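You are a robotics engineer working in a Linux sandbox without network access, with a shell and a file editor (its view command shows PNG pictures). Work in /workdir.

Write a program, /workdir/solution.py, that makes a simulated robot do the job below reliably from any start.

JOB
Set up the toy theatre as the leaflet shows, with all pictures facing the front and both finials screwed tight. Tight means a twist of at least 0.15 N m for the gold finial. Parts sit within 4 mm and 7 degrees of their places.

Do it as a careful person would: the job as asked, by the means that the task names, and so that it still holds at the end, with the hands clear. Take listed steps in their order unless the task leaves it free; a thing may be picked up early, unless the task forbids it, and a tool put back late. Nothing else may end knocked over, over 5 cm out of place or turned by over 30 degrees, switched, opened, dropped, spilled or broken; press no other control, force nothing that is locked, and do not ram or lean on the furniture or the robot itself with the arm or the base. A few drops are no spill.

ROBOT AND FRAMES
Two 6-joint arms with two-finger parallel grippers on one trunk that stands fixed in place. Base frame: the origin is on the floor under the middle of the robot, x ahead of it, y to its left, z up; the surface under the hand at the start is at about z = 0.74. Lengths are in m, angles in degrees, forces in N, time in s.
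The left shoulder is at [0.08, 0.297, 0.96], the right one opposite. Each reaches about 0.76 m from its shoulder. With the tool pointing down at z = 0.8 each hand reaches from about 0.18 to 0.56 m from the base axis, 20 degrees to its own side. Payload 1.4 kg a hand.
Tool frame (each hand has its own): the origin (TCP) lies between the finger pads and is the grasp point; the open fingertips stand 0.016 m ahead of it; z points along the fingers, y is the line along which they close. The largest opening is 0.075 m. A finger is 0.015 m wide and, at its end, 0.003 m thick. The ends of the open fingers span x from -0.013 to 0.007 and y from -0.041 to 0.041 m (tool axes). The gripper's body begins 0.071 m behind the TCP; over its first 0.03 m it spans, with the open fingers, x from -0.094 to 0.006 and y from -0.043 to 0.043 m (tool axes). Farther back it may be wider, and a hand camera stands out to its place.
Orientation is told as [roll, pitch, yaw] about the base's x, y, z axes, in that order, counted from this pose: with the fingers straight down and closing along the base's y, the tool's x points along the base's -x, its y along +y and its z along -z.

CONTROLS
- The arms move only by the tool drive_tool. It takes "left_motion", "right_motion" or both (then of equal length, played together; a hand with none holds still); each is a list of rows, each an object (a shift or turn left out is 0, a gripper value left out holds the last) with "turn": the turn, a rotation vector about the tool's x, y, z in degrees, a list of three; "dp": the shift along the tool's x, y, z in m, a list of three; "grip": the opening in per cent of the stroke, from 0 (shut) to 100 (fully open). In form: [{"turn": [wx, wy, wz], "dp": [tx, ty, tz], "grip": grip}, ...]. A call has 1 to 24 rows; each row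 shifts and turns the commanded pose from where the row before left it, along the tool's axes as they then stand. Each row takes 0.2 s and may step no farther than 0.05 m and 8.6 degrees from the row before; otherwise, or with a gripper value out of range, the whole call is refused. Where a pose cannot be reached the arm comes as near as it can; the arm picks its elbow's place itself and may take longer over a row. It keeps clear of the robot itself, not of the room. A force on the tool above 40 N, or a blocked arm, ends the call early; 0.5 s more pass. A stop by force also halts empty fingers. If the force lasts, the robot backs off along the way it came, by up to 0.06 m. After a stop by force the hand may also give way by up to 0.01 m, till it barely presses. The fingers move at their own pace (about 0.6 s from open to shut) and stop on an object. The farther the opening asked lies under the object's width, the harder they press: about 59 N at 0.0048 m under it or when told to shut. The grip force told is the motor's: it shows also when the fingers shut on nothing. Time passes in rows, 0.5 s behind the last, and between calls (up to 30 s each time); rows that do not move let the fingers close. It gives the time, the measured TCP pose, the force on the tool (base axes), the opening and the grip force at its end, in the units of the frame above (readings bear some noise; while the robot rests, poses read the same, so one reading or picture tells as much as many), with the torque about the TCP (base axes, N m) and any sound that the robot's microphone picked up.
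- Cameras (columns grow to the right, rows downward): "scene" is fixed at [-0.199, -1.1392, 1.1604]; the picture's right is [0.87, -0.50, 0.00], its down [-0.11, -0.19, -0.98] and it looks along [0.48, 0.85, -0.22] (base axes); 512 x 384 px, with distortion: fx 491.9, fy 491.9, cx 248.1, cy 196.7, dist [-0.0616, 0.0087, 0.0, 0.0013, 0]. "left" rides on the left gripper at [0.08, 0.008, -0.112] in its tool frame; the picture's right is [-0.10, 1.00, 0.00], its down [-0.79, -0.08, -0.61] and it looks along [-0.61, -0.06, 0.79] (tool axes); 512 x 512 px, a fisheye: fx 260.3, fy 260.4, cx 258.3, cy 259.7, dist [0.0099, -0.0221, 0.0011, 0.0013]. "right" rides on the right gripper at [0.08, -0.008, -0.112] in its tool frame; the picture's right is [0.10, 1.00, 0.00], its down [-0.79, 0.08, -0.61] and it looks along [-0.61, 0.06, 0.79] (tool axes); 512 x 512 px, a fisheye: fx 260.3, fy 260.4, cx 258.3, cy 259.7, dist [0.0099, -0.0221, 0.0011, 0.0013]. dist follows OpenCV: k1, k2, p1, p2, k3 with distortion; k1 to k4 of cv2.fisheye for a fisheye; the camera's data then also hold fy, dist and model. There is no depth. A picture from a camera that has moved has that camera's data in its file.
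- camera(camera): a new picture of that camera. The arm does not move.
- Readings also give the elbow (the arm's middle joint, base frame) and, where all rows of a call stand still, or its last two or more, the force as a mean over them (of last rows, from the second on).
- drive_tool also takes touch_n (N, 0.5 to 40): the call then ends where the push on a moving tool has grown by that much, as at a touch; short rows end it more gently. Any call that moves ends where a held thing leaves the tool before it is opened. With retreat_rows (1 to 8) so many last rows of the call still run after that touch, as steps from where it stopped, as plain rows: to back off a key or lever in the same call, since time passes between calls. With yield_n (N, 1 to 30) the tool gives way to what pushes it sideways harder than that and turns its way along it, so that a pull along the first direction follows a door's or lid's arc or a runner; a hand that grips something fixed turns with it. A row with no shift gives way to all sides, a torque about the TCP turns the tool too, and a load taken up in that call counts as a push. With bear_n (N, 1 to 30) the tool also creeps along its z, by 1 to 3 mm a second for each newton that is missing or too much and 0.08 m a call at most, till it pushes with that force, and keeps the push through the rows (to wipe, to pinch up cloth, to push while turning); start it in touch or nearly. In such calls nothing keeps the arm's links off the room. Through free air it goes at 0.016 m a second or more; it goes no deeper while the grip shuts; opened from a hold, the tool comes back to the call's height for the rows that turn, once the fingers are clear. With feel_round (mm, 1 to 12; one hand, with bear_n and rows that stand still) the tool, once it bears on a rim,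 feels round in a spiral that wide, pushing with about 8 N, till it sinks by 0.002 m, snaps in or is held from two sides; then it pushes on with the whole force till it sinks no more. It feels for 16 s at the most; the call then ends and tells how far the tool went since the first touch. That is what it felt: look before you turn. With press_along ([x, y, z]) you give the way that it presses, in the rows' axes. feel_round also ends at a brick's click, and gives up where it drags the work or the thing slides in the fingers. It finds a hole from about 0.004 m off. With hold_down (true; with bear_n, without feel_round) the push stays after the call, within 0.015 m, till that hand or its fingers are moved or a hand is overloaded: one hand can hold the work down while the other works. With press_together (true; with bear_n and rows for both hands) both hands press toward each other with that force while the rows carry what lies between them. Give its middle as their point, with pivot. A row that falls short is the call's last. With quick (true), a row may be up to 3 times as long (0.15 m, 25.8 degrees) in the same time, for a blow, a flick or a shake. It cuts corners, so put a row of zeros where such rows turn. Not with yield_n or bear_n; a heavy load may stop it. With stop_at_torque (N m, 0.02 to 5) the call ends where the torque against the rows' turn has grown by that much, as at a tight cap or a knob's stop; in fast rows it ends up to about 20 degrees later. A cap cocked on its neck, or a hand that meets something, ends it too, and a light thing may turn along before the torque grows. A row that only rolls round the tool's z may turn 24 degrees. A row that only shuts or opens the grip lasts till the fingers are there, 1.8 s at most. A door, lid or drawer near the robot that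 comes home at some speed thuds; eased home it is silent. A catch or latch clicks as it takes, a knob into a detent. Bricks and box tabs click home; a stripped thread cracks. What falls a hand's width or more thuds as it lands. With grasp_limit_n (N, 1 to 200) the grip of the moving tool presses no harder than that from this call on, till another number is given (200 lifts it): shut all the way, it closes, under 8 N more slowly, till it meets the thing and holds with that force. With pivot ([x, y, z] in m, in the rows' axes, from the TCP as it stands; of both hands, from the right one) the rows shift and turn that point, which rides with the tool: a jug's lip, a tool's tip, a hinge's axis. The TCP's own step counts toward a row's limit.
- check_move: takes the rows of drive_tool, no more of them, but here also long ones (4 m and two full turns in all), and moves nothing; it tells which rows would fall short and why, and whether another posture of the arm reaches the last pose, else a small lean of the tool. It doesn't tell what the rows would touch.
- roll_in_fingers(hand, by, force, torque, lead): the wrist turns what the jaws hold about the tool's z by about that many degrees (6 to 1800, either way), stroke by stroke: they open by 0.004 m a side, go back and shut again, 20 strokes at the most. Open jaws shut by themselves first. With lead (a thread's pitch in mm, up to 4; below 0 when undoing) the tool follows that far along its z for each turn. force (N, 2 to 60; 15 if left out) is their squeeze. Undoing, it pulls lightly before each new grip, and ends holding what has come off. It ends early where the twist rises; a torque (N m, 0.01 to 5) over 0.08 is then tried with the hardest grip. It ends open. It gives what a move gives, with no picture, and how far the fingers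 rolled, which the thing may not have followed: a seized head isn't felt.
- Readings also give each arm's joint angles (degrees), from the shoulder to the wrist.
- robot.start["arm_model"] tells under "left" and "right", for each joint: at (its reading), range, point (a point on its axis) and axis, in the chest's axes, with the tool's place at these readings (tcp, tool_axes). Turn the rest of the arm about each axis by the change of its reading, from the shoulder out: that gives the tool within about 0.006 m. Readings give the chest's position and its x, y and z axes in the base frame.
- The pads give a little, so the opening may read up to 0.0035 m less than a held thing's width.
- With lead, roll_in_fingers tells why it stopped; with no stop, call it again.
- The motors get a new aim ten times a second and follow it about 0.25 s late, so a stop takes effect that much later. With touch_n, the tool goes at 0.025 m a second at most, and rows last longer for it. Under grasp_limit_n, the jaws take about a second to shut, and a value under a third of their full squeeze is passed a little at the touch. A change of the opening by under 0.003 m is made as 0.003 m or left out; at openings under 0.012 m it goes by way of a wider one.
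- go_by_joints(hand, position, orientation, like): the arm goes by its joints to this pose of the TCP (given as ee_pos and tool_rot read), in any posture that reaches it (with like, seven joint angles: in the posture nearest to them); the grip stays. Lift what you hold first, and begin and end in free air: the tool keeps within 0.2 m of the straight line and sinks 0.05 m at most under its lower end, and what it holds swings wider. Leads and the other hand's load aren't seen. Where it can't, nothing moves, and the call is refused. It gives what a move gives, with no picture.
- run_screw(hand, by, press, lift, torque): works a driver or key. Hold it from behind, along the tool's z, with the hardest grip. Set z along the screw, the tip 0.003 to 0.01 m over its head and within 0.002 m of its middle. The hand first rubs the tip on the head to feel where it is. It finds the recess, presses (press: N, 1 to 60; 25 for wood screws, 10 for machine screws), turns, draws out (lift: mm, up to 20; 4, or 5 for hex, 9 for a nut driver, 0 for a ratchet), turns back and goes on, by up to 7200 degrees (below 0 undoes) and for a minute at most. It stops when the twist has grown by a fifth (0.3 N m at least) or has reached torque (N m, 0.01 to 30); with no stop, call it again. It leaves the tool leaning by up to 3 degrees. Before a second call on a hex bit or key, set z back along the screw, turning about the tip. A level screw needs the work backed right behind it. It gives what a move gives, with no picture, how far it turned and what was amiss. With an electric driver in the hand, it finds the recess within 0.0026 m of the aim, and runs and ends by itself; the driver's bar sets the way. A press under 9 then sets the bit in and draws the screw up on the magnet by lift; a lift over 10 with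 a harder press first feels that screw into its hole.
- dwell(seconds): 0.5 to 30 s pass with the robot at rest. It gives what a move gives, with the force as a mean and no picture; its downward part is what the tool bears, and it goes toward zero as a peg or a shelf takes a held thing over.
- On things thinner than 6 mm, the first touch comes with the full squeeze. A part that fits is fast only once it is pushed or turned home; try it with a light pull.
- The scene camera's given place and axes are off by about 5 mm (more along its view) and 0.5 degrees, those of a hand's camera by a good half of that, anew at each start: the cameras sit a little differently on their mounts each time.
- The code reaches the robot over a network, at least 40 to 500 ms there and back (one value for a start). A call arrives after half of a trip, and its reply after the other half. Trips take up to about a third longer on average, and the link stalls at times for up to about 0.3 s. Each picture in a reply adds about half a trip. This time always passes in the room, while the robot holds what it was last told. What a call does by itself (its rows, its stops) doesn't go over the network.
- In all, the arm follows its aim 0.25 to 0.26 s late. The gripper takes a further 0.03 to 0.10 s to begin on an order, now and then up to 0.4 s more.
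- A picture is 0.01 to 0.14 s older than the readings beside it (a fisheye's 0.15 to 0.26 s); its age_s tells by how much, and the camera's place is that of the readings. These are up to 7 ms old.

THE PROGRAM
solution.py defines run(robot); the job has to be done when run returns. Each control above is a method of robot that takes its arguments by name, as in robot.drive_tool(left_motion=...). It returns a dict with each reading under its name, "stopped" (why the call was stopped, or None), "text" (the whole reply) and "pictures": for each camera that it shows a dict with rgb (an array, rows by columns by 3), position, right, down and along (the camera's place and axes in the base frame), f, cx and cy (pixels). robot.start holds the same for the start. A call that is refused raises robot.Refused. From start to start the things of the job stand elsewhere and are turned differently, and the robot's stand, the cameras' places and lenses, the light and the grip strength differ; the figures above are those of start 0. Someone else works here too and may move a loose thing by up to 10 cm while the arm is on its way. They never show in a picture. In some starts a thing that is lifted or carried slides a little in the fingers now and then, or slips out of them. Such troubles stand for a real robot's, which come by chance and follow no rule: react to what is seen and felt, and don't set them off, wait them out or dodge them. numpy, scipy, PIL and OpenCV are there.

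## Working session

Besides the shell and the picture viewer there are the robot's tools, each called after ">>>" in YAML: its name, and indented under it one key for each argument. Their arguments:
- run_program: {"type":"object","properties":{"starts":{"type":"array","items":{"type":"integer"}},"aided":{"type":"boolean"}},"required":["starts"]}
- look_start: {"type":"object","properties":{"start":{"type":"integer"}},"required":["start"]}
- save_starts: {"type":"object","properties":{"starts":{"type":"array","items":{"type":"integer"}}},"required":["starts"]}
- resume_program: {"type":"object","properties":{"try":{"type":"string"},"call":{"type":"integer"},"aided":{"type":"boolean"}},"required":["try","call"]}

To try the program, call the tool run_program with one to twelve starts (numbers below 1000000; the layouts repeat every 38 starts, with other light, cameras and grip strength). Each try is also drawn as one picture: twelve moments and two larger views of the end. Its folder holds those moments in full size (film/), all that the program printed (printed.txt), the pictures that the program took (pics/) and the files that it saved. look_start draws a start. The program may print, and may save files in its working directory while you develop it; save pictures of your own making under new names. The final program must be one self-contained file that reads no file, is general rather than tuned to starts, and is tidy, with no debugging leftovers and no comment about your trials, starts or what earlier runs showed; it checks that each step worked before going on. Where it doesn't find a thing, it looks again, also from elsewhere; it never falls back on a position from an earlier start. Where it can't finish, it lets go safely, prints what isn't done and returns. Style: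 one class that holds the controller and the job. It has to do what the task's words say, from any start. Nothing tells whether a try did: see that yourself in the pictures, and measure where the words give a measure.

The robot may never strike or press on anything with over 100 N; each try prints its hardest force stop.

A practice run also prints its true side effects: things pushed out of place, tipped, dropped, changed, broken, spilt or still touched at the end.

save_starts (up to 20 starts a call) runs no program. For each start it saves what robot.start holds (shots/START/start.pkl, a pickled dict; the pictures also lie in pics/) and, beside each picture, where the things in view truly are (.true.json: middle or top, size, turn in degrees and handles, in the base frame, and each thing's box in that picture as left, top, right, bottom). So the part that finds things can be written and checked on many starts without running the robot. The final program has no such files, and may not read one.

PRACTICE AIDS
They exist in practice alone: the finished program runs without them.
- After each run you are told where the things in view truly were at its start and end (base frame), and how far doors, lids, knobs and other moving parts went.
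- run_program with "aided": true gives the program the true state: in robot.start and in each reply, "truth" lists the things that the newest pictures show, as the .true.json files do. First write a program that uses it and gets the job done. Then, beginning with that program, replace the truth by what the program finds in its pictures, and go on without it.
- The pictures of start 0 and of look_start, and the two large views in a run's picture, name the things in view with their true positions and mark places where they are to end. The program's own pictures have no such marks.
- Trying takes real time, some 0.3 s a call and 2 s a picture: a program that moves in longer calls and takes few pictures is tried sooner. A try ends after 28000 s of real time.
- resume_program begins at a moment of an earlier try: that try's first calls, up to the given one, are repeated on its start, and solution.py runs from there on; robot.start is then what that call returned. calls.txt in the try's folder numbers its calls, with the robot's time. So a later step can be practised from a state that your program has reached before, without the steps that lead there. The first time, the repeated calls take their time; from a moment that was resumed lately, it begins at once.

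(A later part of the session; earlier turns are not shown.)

```bash
cd /workdir && cat dev/kit.py && cat dev/plan.py
```

```text
from see import *


# ---------------------------------------------------------------- the kit (mm)
# Stage axes: origin in the middle of its top, x away from the audience, y to the audience's left, z up.
# The board's axes are those that the stage has where it is delivered.

SLOTS = {  # the slot in the stage (x, y, length) and the rack on the board (x, y)
    'flower bank': ((-50, 0, 84), (-137, 250)),
    'creature': ((-26, -2, 52), (-83, 250)),
    'pine tree': ((-2, -72, 20), (-27, 200)),
    'oak tree': ((-2, 58, 28), (-27, 300)),
    'tower': ((22, -42, 38), (-30, -285)),
    'mountain': ((46, 0, 110), (31, 250)),
    'night sky': ((70, 0, 140), (89, 250)),
}
POST_HOLES = {'left post': (-70, 100), 'right post': (-70, -100)}
POST_TOP = 146.5 * MM * Z


def around(middle, half):
    return middle - half, middle + half


def stage_model():
    openings = [(x, y, 2.2, length / 2) for (x, y, length), _ in SLOTS.values()]
    openings += [(x, y, 5.1, 5.1) for x, y in POST_HOLES.values()]
    return shape(box((-84, 84), (-114, 114), (-18, 0), 'red', 'wood'),
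                 *[box(around(x, a), around(y, b), (0, 0.02), 'hole') for x, y, a, b in openings])


def board_model():
    solids = [box((-175, 125), (-380, 380), (-24, -18), 'board')]
    solids += [box((-85, 35), around(y, 4), (-18, 0), 'rack', 'wood') for y in (-374, 374)]
    for (_, _, length), (x, y) in SLOTS.values():
        solids += [box(around(x, 8), around(y, length / 2 + 8), (-18, -8), 'rack', 'wood'),
                   box(around(x, 2.4), around(y, length / 2), (-8, -7.98), 'rock')]
    for y in (-230, -320):
        solids += [box(around(75, 11), around(y, 11), (-18, -6), 'rack', 'wood'),
                   box(around(75, 5.1), around(y, 5.1), (-6, -5.98), 'rock')]
    solids += [box(around(x, 6), (-181, -162), (-18, 2), 'rack', 'wood') for x in (-95, 45)]
    return shape(*solids, pitch=4 * MM)


def table_model():
    return shape(box((-230, 600), (-800, 800), (-50, -24), 'table', exact=False))


def mirrored(*half):
    """A whole outline from the y, z pairs of its left half."""
    half = np.reshape(half, (-1, 2))
    return np.r_[half, (half[::-1] * (-1, 1))[half[::-1, 0] != 0]]


CUTOUTS = {  # painted patches as y, z pairs from the middle of the tab's lower edge
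    'flower bank': [('green', (70, 10, 69, 22, 65, 30, 56, 35, 47, 33, 40.5, 26, 35, 29.5, 26, 31, 18, 29, 13, 24.5,
                               7, 28, 0, 29, -8, 28, -14, 24.5, -19, 30, -28, 32, -36, 30, -41, 27, -46, 34, -55, 37,
                               -64, 33, -69, 23, -70, 10))],
    'creature': [('ply', (21, 17, 21.5, 34.5, 27, 37, 30, 44, 29.5, 52, 24, 57, 28, 63, 34, 64, 34, 72, 44, 73, 45.5, 79,
                          30, 87.5, 26.5, 88, 22, 99, 18.5, 88, 15, 85, 12, 77, 6, 85, -4, 88.5, -18, 89, -14.5, 75, -9, 73.5,
                          -9, 66, -14.5, 66, -17, 62, -30.5, 66, -26.5, 77, -28.5, 86, -37.5, 90, -45, 86, -47.5, 78, -37, 60,
                          -30, 55, -29.5, 44, -24, 35, -21, 17)),
                 ('bark', mirrored(37, 10, 32, 17)),
                 ('teal', (19, 17, 21, 34.5, 10.5, 34.5, 12, 17)),
                 ('teal', (25, 41, 25, 55, -17, 56, -18, 60.5, -29, 62, -33, 68, -38.5, 68, -34, 59, -25, 55, -29, 48, -28, 41,
                           -23, 35.5, -23.5, 29, -19.5, 17, -12, 17, -12, 23, -6.5, 31, -7, 34.5, -16, 35.5, -5, 40, 12, 42)),
                 ('purple', (11.5, 56, 10.5, 71, 5, 83, -5, 87, -17, 88, -13, 76, -8, 74, -7.5, 56))],
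    'pine tree': [('pine', mirrored(22.5, 28, 13, 48.3, 19.5, 48.3, 10.5, 68, 15.5, 68, 0, 107)),
                  ('bark', mirrored(15, 10, 6, 16, 6, 28))],
    'oak tree': [('orange', mirrored(0, 60, 9, 62.5, 21, 61, 30, 65.5, 34.5, 76, 33, 84, 29.5, 89, 29, 97, 24, 103.5,
                                     15, 106.5, 9, 112.5, 0, 115)),
                 ('bark', mirrored(20, 10, 9.5, 17, 7, 40, 9, 62))],
    'tower': [('rock', mirrored(27, 10, 23, 23, 14, 33)), ('wall', mirrored(14, 33, 14, 92)),
              ('red', mirrored(19, 92, 0, 127))],
    'mountain': [('purple', (90, 10, 90, 45, 72, 62, 56, 50, 30, 78, 8, 60, -18, 90, -50, 54, -69, 72, -90, 50, -90, 10))],
    'night sky': [('dusk', mirrored(92, 10, 92, 75)), ('night', mirrored(92, 75, 92, 138))],
}


def cutout_model(name):
    """Origin in the middle of the tab's lower edge; the picture faces -x."""
    half = SLOTS[name][0][2] / 2 - 0.3
    patches = [('ply', mirrored(half - 1.5, 0, half, 1.5, half, 10))] + CUTOUTS[name]
    return shape(*[prism(outline, 0, -2 - 0.01 * layer, 2 - 0.01 * layer, 'ply', (paint, 'ply'))
                   for layer, (paint, outline) in enumerate(patches)])


def post_model(side):
    """Origin under the peg; the curtain is flush with the front and points to the middle of the stage."""
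    curtain = np.array([(8, 13), (20.5, 13), (18.3, 40), (12.7, 61), (31.7, 121), (33.6, 146.5), (8, 146.5)])
    return shape(box((-8, 8), (-8, 8), (12, 146.5), 'gold'), box((-4.8, 4.8), (-4.8, 4.8), (0, 12), 'ply'),
                 loft(ring(3, 146.5, sides=8), ring(3, 165, sides=8), 'steel'),
                 prism(curtain * (-side, 1), 0, -8, -4, 'red'))


def arch_model():
    """Origin under the bar, midway between its holes; the fascia faces -x."""
    ys = np.linspace(0, 114, 13)
    hem = np.c_[ys, -11 - 5 * np.abs(np.sin(ys * np.pi / 38))]
    return shape(box((-10, 10), (-114, 114), (0, 8), 'red'),
                 prism(mirrored(*hem.ravel(), 114, 8, 62, 8, 40, 15, 20, 28, 0, 33), 0, -14, -10, 'red'),
                 prism(ring(12.5, 0, (0, 13))[:, :2], 0, -14.02, -9.98, 'unknown', exact=False),
                 *[loft(ring(3.3, -0.02, (0, y), 8), ring(3.3, 8.02, (0, y), 8), 'hole') for y in (-100, 100)])


def finial_model():
    """Origin in the middle of its foot."""
    profile = [(12.2, 0), (12.2, 11.5), (5.5, 15.5), (8.1, 20.5), (4.4, 26)]
    return shape(*[loft(ring(*low), ring(*high), 'gold') for low, high in zip(profile, profile[1:])], pitch=2 * MM)


def make_parts():
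    """The parts in the order of the leaflet.

    Each has its usual places on the board (homes) and its place on the stage. To be searched for, it has a
    shape (guide), the sides on which that can lie (ups), and the turns that it is easily mistaken by (mixups)."""
    def part(name, kind, model, homes, place, foot, depth, ups, guide=None, mixups=(), posts=()):
        return Thing(name=name, kind=kind, model=model, homes=homes, place=place, ups=ups, guide=guide or model,
                     feet=np.outer((1, -1), foot * MM * Y), depth=depth * MM, posts=posts,
                     mixups=[np.eye(4), *mixups], parent=None, pose=None, grips=None, done=False)

    def at(*place, turn=0):
        return pose(np.array(place) * MM, spin(turn * DEG * Z))

    column = shape(box((-8, 8), (-8, 8), (12, 146.5), 'gold'))
    turns = [end @ at(0, 0, 0, turn=turn) for end in (np.eye(4), pose(158.5 * MM * Z, TOOL_DOWN)) for turn in range(0, 360, 45)]
    parts = [part(name, 'cutout', cutout_model(name), [at(*rack, -18)], at(x, y, -10), width / 2, 10, [-X, X])
             for name, ((x, y, width), rack) in SLOTS.items()]
    posts = [part(name, 'post', post_model(np.sign(y)), [at(75, -275 + 45 * np.sign(y), -18)], at(x, y, -12), 5, 12, [X],
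                  column, turns[1:]) for name, (x, y) in POST_HOLES.items()]
    arch = part('arch', 'arch', arch_model(), [at(-25, -172, 2, turn=-90)], at(-70, 0, 136), 100, 17,
                [spin(tilt * DEG * Y) @ Z for tilt in (-35, -90, 90, 150)], posts=posts)
    finial = finial_model()
    return parts + posts + [arch] + [part(post.name.replace('post', 'finial'), 'finial', finial, [], post.place @ at(0, 0, 156),
                                          0, 9, [Z], posts=[post]) for post in posts]
from find import *


# ---------------------------------------------------------------- grips

PAD = MM * np.array([(-3, 14.5), (4, 14.5), (-7, 8), (3, 8), (-12, 1), (2, 1), (-14, -6), (0, -6)])  # tool x, z
EDGE_HOLDS = {  # where a cutout that lies flat has parallel edges: closing axis, width, middle (y, z)
    'flower bank': [(2, 29, (0, 14.5)), (2, 26, (-55, 23))], 'creature': [(1, 43, (0, 26)), (1, 51, (0, 5))],
    'pine tree': [(1, 12, (0, 22)), (1, 45, (0, 29))], 'oak tree': [(1, 15, (0, 40)), (1, 68, (0, 78))],
    'tower': [(1, 28, (0, 45)), (1, 28, (0, 80))], 'mountain': [(2, 41, (56, 30)), (2, 61, (8, 30))], 'night sky': [],
}


def holds_of(part):
    """Where the part has parallel faces (mm): closing axis, width, middles, and how far past these the fingertips may go."""
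    def line(x, y, zs):
        return [(x, y, z) for z in zs]

    if part.kind == 'cutout':
        face = part.model.skin[part.model.skin[:, 0] < -1.9 * MM] * (0, 1, 1)
        face = face[np.argsort(-cKDTree(face).query_ball_point(face, 8 * MM, return_length=True), kind='stable')]
        return [(0, 4, face[thin_out(face, 0.006 + part.model.radius / 8)] / MM, (9,))] + [
            (axis, width, [(0, *middle)], (1.5,)) for axis, width, middle in EDGE_HOLDS[part.name]]
    if part.kind == 'post':
        inward, heights = -np.sign(part.place[1, 3]), (24, 50, 80, 110, 130)
        return [(0, 16, line(0, 0, heights), (2.5, 5.5, 11)), (1, 16, line(0, 0, heights), (2.5,)),
                (1, 27.5, line(0, 5.7 * inward, (26,)), (2.5, 5.5, 11)), (1, 23, line(0, 3.5 * inward, (58,)), (2.5, 5.5, 11)),
                (1, 40.6, line(0, 12.3 * inward, (133,)), (2.5, 5.5, 11))]
    if part.kind == 'arch':
        ys = (-75, -45, -20, 0, 20, 45, 75)
        return [(0, 24, [(-2, y, 4) for y in ys], (4, 9)), (0, 4, [(-12, y, 21 - abs(y) / 5) for y in ys[2:5]], (7,)),
                (2, 8, [(3, y, 4) for y in ys], (8,))]
    return [(0, 24, [(0, 0, 6)], (4,))]


def make_grips(part):
    """All poses of the tool, in the part's axes, in which it can hold the part, with their widths and costs."""
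    tree, found = cKDTree(part.model.skin), []
    angles = np.arange(0, 360, 15)[:, None] * DEG
    for axis, width, middles, depths in holds_of(part):
        across = np.eye(3)[axis]
        axes = spin(angles * across) @ np.roll(np.eye(3), axis - 1, 0)
        axes = np.concatenate([axes, axes * (-1, -1, 1)])
        if part.kind == 'finial':
            axes = (spin(angles[:12] * Z)[:, None] @ axes).reshape(-1, 3, 3)
        tools = np.concatenate([pose((np.array(middles)[:, None] + (depth - 16) * axes[:, :, 2]) * MM, axes).reshape(-1, 4, 4)
                                for depth in depths])
        pads = [np.insert(PAD, 1, side * width * MM / 2, 1) for side in (1, -1)]
        touch = np.sort([(tree.query(apply(tools, pad), distance_upper_bound=2.3 * MM)[0] < 1).mean(1) for pad in pads], 0)
        touch = 0.6 * touch[0] + 0.4 * touch[1]
        some = np.flatnonzero(touch > (0.45 if width == 4 else 0))
        balls = gripper_balls((width + 5) * MM)
        some = some[(tree.query(apply(tools[some], balls[:, :3]), distance_upper_bound=0.04)[0] > balls[:, 3]
                     + np.where(balls[:, 2] < -0.055, 5 * MM, 0)).all(1)]
        found.append((tools[some], np.full(len(some), width * MM), touch[some]))
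    tools, widths, touch = (np.concatenate(each) for each in zip(*found))
    lever = length((tools[:, :3, 3] - part.model.middle) * (1, 1, 0.3))
    return Thing(poses=tools, widths=widths, costs=1.5 * (1 - touch) ** 2 + (lever / 0.075) ** 2)


def shortlist(hand, grips, costs, most):
    """The cheapest of the hand's grips that differ from each other, as holds."""
    order = np.argsort(costs)[:np.isfinite(costs).sum()]
    tools = grips.poses[order]
    order = order[thin_out(np.c_[tools[:, :3, 3] / 0.04, 1.5 * tools[:, :3, 2], tools[:, :3, 1]], 1)]
    return [Thing(hand=hand, index=k, pose=grips.poses[k], width=grips.widths[k]) for k in order[:most]]


def way_out(tools):
    """The direction in which open fingers leave these poses: backward and upward, without brushing what is between them."""
    return unit(0.7 * (Z - tools[..., :3, 1] * tools[..., 2:3, 1]) - tools[..., :3, 2])


def grip_costs(hand, part, grips, place, room, slack, skew=np.eye(4)):
    """What each grip costs with the part at this place, with the fingers opened by the slack on either side.

    The cost is infinite where the arm can't reach the grip, leave it and lift it, or has no room to."""
    tools = place @ skew @ grips.poses
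    costs = np.full(len(tools), np.inf)
    near = np.flatnonzero((to_joints(hand, tools)[1] > -8 * DEG) & (tools[:, 2, 2] < 0.3))
    itself = cKDTree(apply(place, part.model.skin))
    for width in np.unique(grips.widths[near]):
        some = near[grips.widths[near] == width]
        out = way_out(tools[some])
        stops = np.array([shifted(tools[some], shift) for shift in (0, 0.016 * out, 0.04 * out, 0.025 * Z)])
        joints, spare = joints_for(hand, stops)
        spare, gaps, parting = spare.min(0), np.full(len(some), 1.0), np.zeros(len(some))
        gripper = gripper_balls(min(width + 2 * slack, 0.075))
        for k in range(len(stops)):
            free = np.flatnonzero((spare > 2 * DEG) & (gaps > 2.5 * MM))
            middles, radii = arm_balls(hand, joints[k, free], stops[k, free], gripper)
            gaps[free] = np.minimum(gaps[free], gaps_in(room, middles, radii, 4 * MM))
            if k < 3:
                parting[free] = (itself.query(middles, distance_upper_bound=0.06)[0] - radii).min(1)
                gaps[free] *= parting[free] > 0.5 * MM
        costs[some] = np.where((spare > 2 * DEG) & (gaps > 2.5 * MM), grips.costs[some] + 2.5 * np.exp(-spare / (6 * DEG))
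                               + 3 * np.exp(-np.maximum(gaps, 0) / (4 * MM)) + 0.6 * (parting < 0.01), np.inf)
    return costs


def holds_agree(first, second, model):
    """Whether each gripper, opened, can come straight to its hold on the model while the other has its own."""
    for still, moving in ((first, second), (second, first)):
        shut, opened = gripper_balls(still.width), gripper_balls(min(moving.width + 0.02, 0.075))
        middles = apply(moving.pose @ pose(-np.arange(0, 0.05, 0.015)[:, None] * Z), opened[:, :3])
        if gaps_between(middles, opened[:, 3], (apply(still.pose, shut[:, :3])[None], shut[:, 3])).min() < 0.01:
            return False
        if (cKDTree(model.skin).query(middles[1:], distance_upper_bound=0.04)[0] < opened[:, 3]).any():
            return False
    return True
```

```bash
cd /workdir && cat dev/arm.py && cat dev/find.py && cat dev/harness.py && cat dev/off.py && cat dev/build.py 2>/dev/null || cat build.py
```

```text
from kit import *


# ---------------------------------------------------------------- the arms

UPPER_ARM, FOREARM, FOREARM_BEND, WRIST = 0.264, np.hypot(0.245, 0.06), np.arctan2(0.06, 0.245), 0.074
TOOL_FROM_WRIST = np.array([0.044, 0, 0.1663])
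JOINT_RANGES = DEG * np.array([(-140, -88, 2, -88, -88, -118), (140, 118, 175, 88, 88, 118)])
JOINT_LAGS = DEG * np.array([0.12, 0.45, 0.25, 0.3, 0.26, 0.25])  # how far friction keeps each joint behind its aim
JOINT_LEVERS = np.array([0.5, 0.5, 0.45, 0.3, 0.25, 0.15])
# A finger's sections (mm): z, y of its inner and its outer face, x of its slanted edge
FINGER = np.array([(16, 0, 2.5, -5), (5, 0, 4.6, -15), (-6, 0, 6.3, -23), (-20, 0.8, 11, -36), (-34, 2, 17, -60),
                   (-48, 3, 23, -94), (-58, 3, 24, -94)])


def to_joints(hand, tools):
    """The joint angles for tool poses, and how far they stay from the arm's limits (negative: out of reach)."""
    wrist = tools[..., :3, 3] - tools[..., :3, :3] @ TOOL_FROM_WRIST - hand.shoulder
    swing = np.arctan2(wrist[..., 1], wrist[..., 0])
    local = spin(-swing[..., None] * Z) @ tools[..., :3, :3]
    pitch = np.arctan2(local[..., 0, 2], local[..., 2, 2])
    local = spin(-pitch[..., None] * Y) @ local
    out, up = length(wrist[..., :2]) - 0.02 - WRIST * np.sin(pitch), wrist[..., 2] - WRIST * np.cos(pitch)
    span = np.hypot(out, up)
    bend = np.arccos(np.clip((span ** 2 - UPPER_ARM ** 2 - FOREARM ** 2) / (2 * UPPER_ARM * FOREARM), -1, 1))
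    lean = np.arctan2(out, up) - np.arctan2(FOREARM * np.sin(bend), UPPER_ARM + FOREARM * np.cos(bend))
    joints = np.stack([swing, lean, bend + FOREARM_BEND, (pitch - lean - bend - FOREARM_BEND + np.pi) % (2 * np.pi) - np.pi,
                       np.arctan2(local[..., 1, 2], local[..., 2, 2]), np.arctan2(local[..., 0, 1], local[..., 0, 0])], -1)
    spare = np.minimum(joints - JOINT_RANGES[0], JOINT_RANGES[1] - joints).min(-1)
    return joints, np.minimum(spare, 10 * (UPPER_ARM + FOREARM - span))


def to_links(hand, joints):
    """The tool's pose at these joint angles, and each joint's place and axis."""
    axes = np.array([Z, Y, Y, Y, -X, -Z])
    steps = np.array([hand.shoulder, 0.02 * X, UPPER_ARM * Z, (-0.06, 0, 0.245), WRIST * Z, 0 * Z])
    link, places, directions = np.eye(4), [], []
    for k in range(6):
        link = link @ pose(steps[k], spin(joints[..., k, None] * axes[k]))
        places.append(link[..., :3, 3])
        directions.append(link[..., :3, :3] @ axes[k])
    return Thing(tool=link @ pose(TOOL_FROM_WRIST), places=np.stack(places, -2), axes=np.stack(directions, -2))


def error_effects(hand, joints):
    """How each unknown of the arm's calibration shifts and turns the tool, in the tool's axes."""
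    links = to_links(hand, joints)
    tip, axes = links.tool[..., None, :3, 3], links.tool[..., :3, :3]
    masses = np.concatenate([links.places[..., 2:5, :], apply(links.tool, [(-0.04, 0, -0.1)]).reshape(tip.shape)], -2)
    levers = np.cross(masses[..., None, :, :] - links.places[..., :, None, :], -Z)
    beyond = np.array([(1, 1, 1, 1), (1, 1, 1, 1), (0, 1, 1, 1), (0, 0, 1, 1), (0, 0, 0, 1), (0, 0, 0, 1)])
    loads = np.einsum('...jmk,...jk,jm->...j', levers, links.axes, beyond * (1, 0.7, 0.3, 0.7)) / (1, 0.8, 0.4, 0.1, 0.05, 0.02)
    each = np.concatenate([np.cross(links.axes, tip - links.places) @ axes, links.axes @ axes], -1)
    stand = np.concatenate([np.concatenate([axes, 0 * axes], -1),
                            np.concatenate([np.cross(np.eye(3), tip - (0.45, 0, 0.75)) @ axes, axes], -1)], -2)
    effects = [each * factor[..., None] for factor in (joints ** 0, joints ** 0, loads, np.tanh(8 * loads))]
    return np.swapaxes(np.concatenate(effects + [stand, 0 * each + np.eye(6)], -2), -1, -2)


# The unknowns: each joint's passing play, offset, sag and play under load; the arm's stand; the tool's mount
ERROR_SIZES = np.r_[np.outer([0.35, 0.8, 0.5, 0.4], [1, 0.6, 0.6, 1, 1.3, 1.5]).ravel() * DEG, np.diag(spread((10, 10, 4), (0.3, 0.3, 1.2))),
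                    np.diag(spread(1.5, 1.7))]


def true_tool(hand, joints):
    return nudge(to_links(hand, joints).tool, error_effects(hand, joints) @ hand.errors)


def joints_for(hand, tools):
    """The joint readings at which the tool truly has these poses, and how far they stay from the limits."""
    joints, spare = to_joints(hand, tools)
    for _ in range(2):
        errors = error_effects(hand, joints) @ hand.errors
        joints, spare = to_joints(hand, tools @ inverse(nudge(np.eye(4), errors)))
    return joints, spare


def lags_of(hand, share=1):
    """How far the joints stand behind their aims, as far as this share of their friction accounts for it."""
    return np.clip(to_joints(hand, hand.aim)[0] - hand.joints, -share * JOINT_LAGS, share * JOINT_LAGS)


def tool_doubt(hand):
    """The uncertainty of the tool's true pose, as a matrix root."""
    effects = error_effects(hand, hand.joints)
    return np.linalg.cholesky(effects @ hand.doubts @ effects.T)


def learn_errors(hand, root, values, covariance):
    """Kalman step: a picture moved the tool by root @ values and left this share of its uncertainty."""
    gain = hand.doubts @ np.linalg.solve(root, error_effects(hand, hand.joints)).T
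    hand.errors = hand.errors + gain @ values
    hand.doubts = hand.doubts - gain @ (np.eye(6) - covariance) @ gain.T


def forget_play(hand, travel):
    """The joints' play changes as they move."""
    kept = np.r_[np.full(6, 0.95 * np.exp(-travel / 0.5)), np.full(len(ERROR_SIZES) - 6, 0.9998)]
    hand.errors = hand.errors * kept
    hand.doubts = hand.doubts * np.outer(kept, kept) + np.diag((1 - kept ** 2) * ERROR_SIZES ** 2)


def finger_model(side):
    rings = [np.array([(6, inner, z), (6, outer, z), (back, outer, z), (back, inner, z)]) * (1, side, 1)
             for z, inner, outer, back in FINGER]
    return shape(*[loft(first, second, 'hand', exact=second[0, 2] > -50) for first, second in zip(rings, rings[1:])])


def palm_model():
    return shape(box((-94, 7), (-45, 45), (-80, -56), 'hand', exact=False),
                 box((68, 92), (-18, 18), (-140, -122), 'hand', exact=False),
                 loft(ring(30, -80, (-44, 0), 8), ring(34, -270, (-44, 0), 8), 'hand', exact=False))


def make_hand(name, start):
    side = 1 if name == 'left' else -1
    tool = frame(name + ' hand', None, np.eye(4), palm_model())
    hand = Thing(name=name, side=side, shoulder=np.add(start['chest position'], (0.06, 0.3 * side, 0)), tool=tool,
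                 fingers=[frame(f'{name} finger {k}', tool, np.eye(4), finger_model(k)) for k in (1, -1)],
                 errors=0 * ERROR_SIZES, doubts=np.diag(ERROR_SIZES ** 2), joints=None, held=None)
    take_readings(hand, start)
    hand.aim = hand.read
    hand.eye = frame(name + ' camera', tool, inverse(hand.read) @ camera_pose(start['pictures'][name]))
    return hand


def camera_pose(picture):
    return pose(picture['position'], Rotation.from_matrix(np.c_[picture['right'], picture['down'], picture['along']]).as_matrix())


def take_readings(hand, reply):
    axes = Rotation.from_euler('xyz', reply[hand.name + '_tool_rot'], degrees=True).as_matrix() @ TOOL_DOWN
    hand.read, hand.opening = pose(reply[hand.name + '_ee_pos'], axes), reply[hand.name + '_width']
    hand.force, hand.torque = np.array(reply[hand.name + '_wrist_force']), np.array(reply[hand.name + '_ft_torque'])
    joints = to_joints(hand, hand.read)[0]
    if hand.joints is not None and length(joints - hand.joints) > 0.2 * DEG:
        forget_play(hand, length(joints - hand.joints))
    hand.joints, hand.tool.pose = joints, true_tool(hand, joints)
    for finger, side in zip(hand.fingers, (1, -1)):
        finger.pose = pose(side * hand.opening / 2 * Y)


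# ---------------------------------------------------------------- room to move

def finger_balls():
    """Balls (x, y, z, radius) that fill a finger."""
    balls, z = [], 13.8
    while z > -56:
        outer, back = (np.interp(-z, -FINGER[:, 0], FINGER[:, column]) for column in (2, 3))
        radius = max(2.2, 0.55 * outer)
        ends = 6 - 0.8 * radius, back + 0.8 * radius
        balls += [(x, outer / 2, z, radius) for x in np.linspace(*ends, int((ends[0] - ends[1]) / (1.7 * radius)) + 2)]
        z -= 1.7 * radius
    return np.array(balls) * MM


FINGER_BALLS = finger_balls()
PALM_BALLS = MM * np.array([(x, y, -70, 14) for x in np.linspace(-83, -4, 5) for y in np.linspace(-34, 34, 5)]
                           + [(-44, 0, z, 32) for z in (-105, -135, -165, -195)] + [(-84, 0, -93, 19)]
                           + [(x, 0, -114, 9) for x in (0, 20, 40, 58)] + [(80, y, -112, 18) for y in (-10, 10)])


def gripper_balls(opening, load=()):
    """Balls that fill the gripper and the points that it carries, in the tool's axes."""
    finger = FINGER_BALLS + (0, opening / 2, 0, 0)
    load = np.reshape(load, (-1, 3))
    load = load[thin_out(load, 7 * MM)]
    return np.r_[finger, finger * (1, -1, 1, 1), PALM_BALLS, np.c_[load, np.full(len(load), 1 * MM)]]


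def arm_balls(hand, joints, tools, gripper):
    """The middles and the radii of balls that fill the gripper and its arm."""
    links = to_links(hand, joints)
    elbow, bend, wrist = (links.places[:, k] for k in (2, 3, 4))
    arm = [wrist + 0.045 * links.axes[:, 4], (wrist + bend) / 2] + [bend + share * (elbow - bend) for share in np.linspace(0, 1, 6)]
    return np.concatenate([apply(tools, gripper[:, :3]), np.stack(arm, 1)], 1), np.r_[gripper[:, 3], 0.036, 0.038, [0.05] * 6]


def gaps_between(middles, radii, other):
    """For each set of balls, its least distance from another arm's balls."""
    others, sizes = other[0][0], other[1]
    gaps = np.full(len(middles), 1.0)
    for k in np.flatnonzero(cKDTree(others).query(middles, distance_upper_bound=0.16)[0].min(1) < 1):
        gaps[k] = (cdist(middles[k], others) - radii[:, None] - sizes).min()
    return gaps


def gaps_in(room, middles, radii, give=0):
    """For each set of balls, its least distance from the things, the table, the leaflet and the robot's trunk.

    The fingertips may come nearer to the table by 'give'."""
    x, y, z = np.moveaxis(apply(inverse(room.board), middles), -1, 0)
    floor = np.where((np.abs(x + 0.025) < 0.152) & (np.abs(y) < 0.382), -0.018, -0.024)
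    leaflet = np.maximum.reduce([0.175 + 0.25 * z - x, np.abs(y) - 0.31, z - 0.26])
    trunk = np.maximum(middles[..., 0] - 0.12, middles[..., 2] - 0.93)
    gaps = np.minimum.reduce([z - floor + give * (radii < 4 * MM), leaflet, trunk]) - radii
    for some in (radii <= 0.015, radii > 0.015):
        near = room.things.query(middles[:, some], distance_upper_bound=radii[some].max() + 0.025)[0]
        gaps[:, some] = np.minimum(gaps[:, some], near - radii[some])
    return gaps.min(1, initial=0.025)
from arm import *


# ---------------------------------------------------------------- searching pictures

def likeness(colours, paints):
    """How much the colours look like these paints, from 0 to 1; shade and sheen count less than hue."""
    miss, tones = tone(colours) - TONES[paints], TONES[paints]
    vivid, ray = length(tones[..., :2]), unit(tones[..., :2] + 1e-6)
    paler = np.sum(miss[..., :2] * ray, -1) / (0.05 + 0.22 * vivid)
    other = (miss[..., 0] * ray[..., 1] - miss[..., 1] * ray[..., 0]) / (0.05 + 0.07 * vivid)
    return (1 + (paler ** 2 + other ** 2 + (miss[..., 2] / 0.35) ** 2) / 6) ** -3 * (paints != PAINT['unknown'])


def resting(model, up):
    """The model's pose with this side up, its middle over the origin and its lowest point at height 0."""
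    axes = Rotation.align_vectors([Z], [up])[0].as_matrix()
    skin = model.skin @ axes.T
    return pose(-np.r_[(axes @ model.middle)[:2], skin[:, 2].min()], axes)


def stencil(model, rest):
    """Points that are seen from above on the resting model, their paints, and points on the floor around it."""
    skin = apply(rest, model.skin)
    pitch = max(2 * MM, np.sqrt(np.prod(np.ptp(skin, axis=0)[:2]) / 160))
    low, high = skin.min(0) - 3 * pitch, skin.max(0) + 3 * pitch
    grid = np.mgrid[low[0]:high[0]:pitch, low[1]:high[1]:pitch, 0:1].reshape(3, -1).T
    rays = unit(grid - 2 * Z)
    face, depth = cast(2 * Z, rays, apply(rest, model.faces))
    apart = cKDTree(skin[:, :2]).query(grid[:, :2])[0]
    rim = grid[(face < 0) & (apart > 5 * MM) & (apart < 5 * MM + 1.2 * pitch)]
    return (2 * Z + rays * depth[:, None])[face >= 0], model.paints[face[face >= 0]], rim[::len(rim) // 40 + 1]


def backdrop(view, nodes):
    """The view at half size: its colours, how well the known things explain them, and the points of these that it shows."""
    grid = np.mgrid[0:view.rgb.shape[0]:2, 0:view.rgb.shape[1]:2].transpose(1, 2, 0)[..., ::-1] + 0.0
    colours = view.rgb[::2, ::2]
    _, behind, depths = (each.reshape(grid.shape[:2]) for each in look_along(view, grid.reshape(-1, 2), nodes))
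    explained = np.max([likeness(colours, np.roll(behind, step, axis)) for step in (-1, 1) for axis in (0, 1)], 0)
    return Thing(view=view, colours=colours, explained=explained,
                 floors=world(view.eye)[:3, 3] + to_rays(view, grid) * depths[..., None],
                 clear=in_picture(view, grid) & (behind != PAINT['hand']) & (depths < 0.55))


def suggest(back, model, ups, turns, most):
    """Poses at which the model, lying on the known things, would explain colours that these don't explain."""
    view, floors, origin = back.view, back.floors, world(back.view.eye)[:3, 3]
    own = np.unique(model.paints)
    evidence = np.stack([(likeness(back.colours, paint) - back.explained) * back.clear for paint in own] + [0.0 * back.clear])
    evidence[own.size] = -np.maximum(evidence[np.flatnonzero(own != PAINT['board'])].max(0), 0)
    evidence = ndimage.gaussian_filter(evidence, (0, 0.8, 0.8))
    evidence[:, [0, -1]] = evidence[:, :, [0, -1]] = 0
    scored = []
    for up in ups:
        rest = resting(model, up)
        points, paints, rim = stencil(model, rest)
        layers = np.r_[np.searchsorted(own, paints), np.full(len(rim), own.size)]
        weights = np.r_[np.full(len(points), 1 / len(points)), np.full(len(rim), 0.8 / len(rim))]
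        main = np.bincount(layers[:len(points)], paints != PAINT['board']).argmax()
        anchors = points[layers[:len(points)] == main]
        anchors = anchors[len(anchors) // 8::len(anchors) // 4 + 1]
        pitch = max(3 * MM, model.radius / 16)
        seeds = floors[(evidence[main] > 0.25) & (floors[..., 2] < TABLE_HEIGHT + 0.035)]
        seeds = seeds[thin_out(seeds[:, :2], pitch)][:, None]
        seeds = seeds + (origin - seeds) * anchors[:, 2:] / (origin[2] - seeds[..., 2:])
        for turn in turns if len(seeds) else ():
            middles = (seeds - anchors @ spin(turn * Z).T).reshape(-1, 3)
            poses = pose(middles[thin_out(middles, pitch)], spin(turn * Z))
            cells = to_pixels(view, apply(inverse(world(view.eye)) @ poses, np.r_[points, rim])) / 2
            cells = np.clip(np.round(cells).astype(int), 0, np.array(floors.shape[1::-1]) - 1)
            scores = evidence[layers, cells[..., 1], cells[..., 0]] @ weights
            scored += [(scores[k], id(up), poses[k] @ rest) for k in np.argsort(-scores)[:4] if scores[k] > 0.1]
    chosen = []
    for score, kind, place in sorted(scored, key=lambda each: -each[0]):
        if len(chosen) < most and not any(kind == other and alike(model, place, taken, 0.5) for _, other, taken in chosen):
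            chosen.append((score, kind, place))
    return [(score, place) for score, _, place in chosen]


def alike(model, first, second, within):
    """Whether the model fills the same space at two poses, within this share of its size."""
    apart = cKDTree(apply(first, model.skin)).query(apply(second, model.skin[::8]))[0]
    return np.percentile(apart, 95) < within * (0.3 * model.radius + 0.015)


def agreement(views, nodes, node):
    """How much of the node the pictures should show, and how well the colours match its paints at each spot."""
    seen, matches = [], [np.zeros(1)]
    for view in views:
        pixels = project(view, apply(world(node), node.model.skin[::3]))
        pixels = pixels[thin_out(pixels, 3)]
        inside = pixels[in_picture(view, pixels)]
        owners, paints, _ = look_along(view, inside, nodes)
        own = (owners == [each is node for each in nodes].index(True)) & (paints != PAINT['unknown'])
        seen.append(own.sum() / len(pixels))
        if own.any():
            matches.append(likeness(sample(view.rgb, inside[None, own])[0], paints[own]))
    return max(seen), np.concatenate(matches)


def weigh(views, nodes, model, place):
    """Fits the model to the views from this place on: how well it shows there (about 1 at best), and its pose then."""
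    trial = frame('trial', None, place, model)
    for shift, turn, rounds in ((6, 8, 3), (2, 4, 2)):
        result = fit(views, nodes + [trial], [trial], [(trial, spread_about(trial, shift, turn))], rounds)
        count, share = result.count['trial'], result.share['trial']
        if share < 0.2:
            return 0.0, trial.pose
    seen, colours = agreement(views, nodes + [trial], trial)
    sunk = max(0, TABLE_HEIGHT - apply(trial.pose, model.skin)[:, 2].min())
    return share * count / (count + 8) + 0.6 * colours.mean() - 0.5 * max(0, 0.5 - seen) - 25 * sunk, trial.pose


def sightings(backs, nodes, guide, ups):
    """The different poses at which the views seem to show the guide, with their scores."""
    views, turns = [back.view for back in backs], np.arange(0, 360, 10) * DEG
    guesses = [(*guess, back.view) for back in backs for guess in suggest(back, guide, ups, turns, 6)]
    found = []
    for worth, place, view in sorted(guesses, key=lambda each: -each[0])[:24]:
        sight = world(view.eye)[:3, 3] - apply(place, guide.middle)
        for raised in (place, shifted(place, 0.016 * sight / sight[2]))[:2 if worth > 0.3 else 1]:
            if not any(score > 1 and alike(guide, raised, taken, 0.15) for score, taken in found):
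                found.append(weigh(views, nodes, guide, raised))
    found.sort(key=lambda each: -each[0])
    return [(score, place) for k, (score, place) in enumerate(found)
            if score > 0.4 and not any(alike(guide, place, taken, 0.1) for _, taken in found[:k])]


def readings_of(views, nodes, part, place):
    """The scores and the poses of the likeliest ways in which the part can be turned at this place."""
    def colours(trial):
        return np.sum(np.minimum(agreement(views, nodes + [trial], trial)[1], 0.45) - 0.15)

    trials = [frame('trial', None, place @ mixup, part.model) for mixup in part.mixups]
    return [weigh(views, nodes, part.model, trial.pose) for trial in sorted(trials, key=colours)[-3:]]


def clash(first, first_place, second, second_place):
    """Whether two parts would fill the same space."""
    apart = cKDTree(apply(first_place, first.model.skin)).query(apply(second_place, second.model.skin))[0]
    return (apart < 4 * MM).sum() > 0.3 * min(len(first.model.skin), len(second.model.skin))
# development only: logs, overlays and checkpoints round the builder
import pickle as _pk, time as _time, os as _os, traceback as _tb
np.set_printoptions(precision=1, suppress=True, linewidth=200)
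_K = np.r_[[1e3] * 3, [1 / DEG] * 3]
_log = None
def say(*a):
    global _log
    _log = _log or open('log.txt', 'w'); print(*a, file=_log, flush=True)
def _overlay(view, nodes, wanted):
    im = cv2.resize(np.clip(255 * (view.rgb.clip(0) / 255) ** 0.85, 0, 255).astype(np.uint8), None, fx=2, fy=2, interpolation=cv2.INTER_CUBIC)
    m = outlines(view, nodes, wanted)
    if len(m.owner):
        st, me = find_steps(m, 3); f = ((abs(st) < 1.2) & (me > 0.15)).any(1)
        for p, g in zip(m.pixels, f):
            c = ((p + 0.5) * 2 - 0.5) * 16; cv2.circle(im, (int(c[0]), int(c[1])), 12, (0, 255, 0) if g else (255, 0, 255), -1, cv2.LINE_AA, 4)
    return im[..., ::-1]
class Spy:
    def __init__(s, robot): s.r = robot; s.start = robot.start; s.Refused = getattr(robot, 'Refused', Exception); s.n = 0; s.t = 0; s.calls = []
    def __getattr__(s, name):
        def f(**kw):
            r = getattr(s.r, name)(**kw); s.n += 1; s.t = r.get('time', s.t)
            s.calls.append((s.n, name, kw, {k: v for k, v in r.items() if k not in ('pictures', 'text')}))
            extra = [l for l in r['text'].split('\n') if l and not l.startswith(('left_', 'right_', 'chest', 'time', 'left joints', 'right joints'))] if name != 'camera' else []
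            if r['stopped'] or extra: say(f'   #{s.n} {name} !', r['stopped'], extra)
            return r
        return f
class Dev(TheatreBuilder):
    depth = 0; QUIET = ('other', 'nodes', 'call', 'room', 'balls', 'body', 'view_of', 'snap', 'keep', 'drive', 'route', 'align', 'look', 'misses', 'goal_costs', 'source_costs', 'meeting', 'watch', 'above', 'glide', 'doubt', 'standoff', 'withdraw', 'close_in', 'let_go', 'target')
    def __init__(s, robot):
        super().__init__(Spy(robot)); s.lessons = []; _os.makedirs('ov', exist_ok=True)
    def align(s, views, loose=(), *a, **kw):
        before = [v.hand.tool.pose for v in views] + [s.stage.pose] + [n.pose for n, _ in loose]; t = _time.time()
        r = super().align(views, loose, *a, **kw)
        after = [v.hand.tool.pose for v in views] + [s.stage.pose] + [n.pose for n, _ in loose]
        say('  ' * s.depth + f'#{s.robot.n} align', 'ok' if r.good else 'BAD', f'{_time.time()-t:.1f}s', [(c, round(float(x), 2)) for c, x in r.by_view], {k: (r.count[k], round(x, 2)) for k, x in r.share.items() if k != 'board'},
            *[f'{n}{twist_to(x, y) * _K}' for n, x, y in zip([v.hand.name[0] for v in views] + ['st'] + ['pt'] * 9, before, after) if n != 'st' or np.abs(twist_to(x, y) * _K).max() > 0.25])
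        for k, v in enumerate(views):
            n = s.robot.n - len(views) + 1 + k
            cv2.imwrite(f'ov/{n:03d}_{v.hand.name}.jpg', _overlay(v, s.nodes(), [x for x in s.nodes() if x is not s.table]))
            root = np.eye(6)
            s.lessons.append(dict(n=n, hand=v.hand.name, good=r.good, joints=v.hand.joints, read=v.hand.read, tool=v.hand.tool.pose, before=before[k], eye=v.hand.eye.pose, opening=v.hand.opening, held=v.hand.held and v.hand.held.name,
                                  poses={x.name: world(x) for x in s.nodes() + v.blinds}, by_view=r.by_view[k]))
        return r
    def watch(s, part, *a, **kw):
        r = super().watch(part, *a, **kw); m = s.misses(part) * 1e3
        seen, col = agreement(r.views, s.nodes(), part)
        say('  ' * s.depth + f'      seen {seen:.2f} col {col.mean():.2f}', *(('miss', m.ravel(), 'tilt', spin_of((inverse(s.target(part)) @ world(part))[:3, :3]) / DEG) if np.abs(m).max() < 45 else ()))
        return r
    def glide(s, hand, aim, step, **kw):
        d = (aim - hand.aim)[:3, 3]; r0 = hand.read; r = super().glide(hand, aim, step, **kw)
        if _tb.extract_stack()[-2].name != 'move': say('  ' * s.depth + f'#{s.robot.n} glide', d * 1e3, 'went', (hand.read - r0)[:3, 3] * 1e3, 'lead', (hand.aim - hand.read)[:3, 3] * 1e3, 'F', hand.force)
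        return r
    def install(s, part):
        s.checkpoint(part.name); return TheatreBuilder.install(s, part)
    def checkpoint(s, tag):
        _pk.dump({k: v for k, v in vars(s).items() if k not in ('robot', 'lessons')}, open(f'state_{s.robot.n:03d}.pkl', 'wb')); say(f'== checkpoint {s.robot.n} {tag} t={s.robot.t}')
def _short(x):
    if isinstance(x, Thing): return getattr(x, 'name', 'thing')
    if isinstance(x, np.ndarray): return str(x[:3, 3] * 1e3) if x.shape == (4, 4) else str(x) if x.size < 7 else 'array'
    if isinstance(x, (list, tuple)): return '[' + ','.join(_short(y) for y in x[:4]) + ']'
    return f'{x:.4g}' if isinstance(x, float) else str(x)
def _wrap(name):
    def f(s, *a, **kw):
        t = _time.time(); big = name not in ('move', 'set_opening', 'travel')
        if big: say('  ' * s.depth + f'#{s.robot.n} > {name}', *map(_short, a))
        s.depth += 1
        try: r = getattr(TheatreBuilder, name)(s, *a, **kw)
        finally: s.depth -= 1
        more = ''
        if not big: h = a[0]; more = f'F{h.force} w{h.opening*1e3:.1f}' + (f' err{np.r_[(h.tool.pose[:3,3]-a[1][:3,3])*1e3, spin_of(h.tool.pose[:3,:3]@a[1][:3,:3].T)/DEG]}' if name != 'set_opening' else '')
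        say('  ' * s.depth + f'#{s.robot.n} < {name}', *(() if big else map(_short, a)), '->', _short(r), f'{_time.time()-t:.1f}s', more); return r
    return f
for _n, _f in list(vars(TheatreBuilder).items()):
    if callable(_f) and not _n.startswith('_') and _n not in Dev.QUIET and _n not in vars(Dev): setattr(Dev, _n, _wrap(_n))
def run(robot):
    t = _time.time()
    if 'RESUME' in globals():
        d = Dev.__new__(Dev); d.robot = Spy(robot); d.lessons = []; _os.makedirs('ov', exist_ok=True); restore(d, '/workdir/runs/' + RESUME)
    else: d = Dev(robot)
    try: dev_main(d)
    except Exception: say(_tb.format_exc()); print(_tb.format_exc().strip().split('\n')[-1])
    finally:
        _pk.dump((d.lessons, d.robot.calls), open('record.pkl', 'wb')); d.checkpoint('end'); print(f'real {_time.time()-t:.0f}s')
def restore(d, path):
    vars(d).update(_pk.load(open(path, 'rb'))); d.depth = 0; d.robot.n = int(path.split('_')[-1][:-4]); renew(d)
def renew(d):
    fresh = make_parts(); old = {id(f): p for f, p in zip(fresh, d.parts)}
    for f, p in zip(fresh, d.parts):
        for k, v in vars(f).items():
            if k not in ('parent', 'pose', 'done') or not hasattr(p, k): setattr(p, k, [old[id(x)] for x in v] if k == 'posts' else v)
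    d.P = {p.name: p for p in d.parts}
import sys,pickle,glob,time; sys.path.insert(0,'/workdir/dev')
from job import *
import job
np.set_printoptions(precision=1,suppress=True,linewidth=200)
def state(path):
    if not path.endswith('.pkl'): path=sorted(glob.glob(f'/workdir/runs/{path}/state_*.pkl'))[-1]
    else: path='/workdir/runs/'+path
    d=TheatreBuilder.__new__(TheatreBuilder); vars(d).update(pickle.load(open(path,'rb'))); renew(d); return d
def put(h,T,opening=None):
    h.joints=joints_for(h,T)[0]; h.tool.pose=true_tool(h,h.joints); h.read=h.aim=to_links(h,h.joints).tool
    if opening is not None:
        h.opening=opening
        for f,s in zip(h.fingers,(1,-1)): f.pose=pose(s*opening/2*Y)
def hold(d,p,H):
    p.parent,p.pose=H.hand.tool,inverse(H.pose); H.hand.held=p; H.hand.width=H.width; put(H.hand,H.hand.tool.pose,H.width)
def fake_travel(d):
    def travel(h,g):
        ok=d.route(h,g) is not None
        if ok: put(h,g)
        else: print('   no route')
        return ok
    d.travel=travel
def renew(d):
    fresh = make_parts(); old = {id(f): p for f, p in zip(fresh, d.parts)}
    for f, p in zip(fresh, d.parts):
        for k, v in vars(f).items():
            if k not in ('parent', 'pose', 'done') or not hasattr(p, k): setattr(p, k, [old[id(x)] for x in v] if k == 'posts' else v)
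    d.P = {p.name: p for p in d.parts}
import sys,re
def body(n): return re.sub(r'^from (see|kit|arm|find|plan|job) import \*\n+','',open(f'/workdir/dev/{n}.py').read(),flags=re.M).strip('\n')
import os
src='\n\n\n'.join(body(n) for n in('see','kit','arm','find','plan','job') if os.path.exists(f'/workdir/dev/{n}.py'))+'\n'
if len(sys.argv)>1:
    main=open(sys.argv[1]).read() if os.path.isfile(sys.argv[1]) else 'def dev_main(d): d.build()\n'
    src+='\n\n'+open('/workdir/dev/harness.py').read()+main
open('/workdir/solution.py','w').write(src); compile(src,'solution.py','exec')
```

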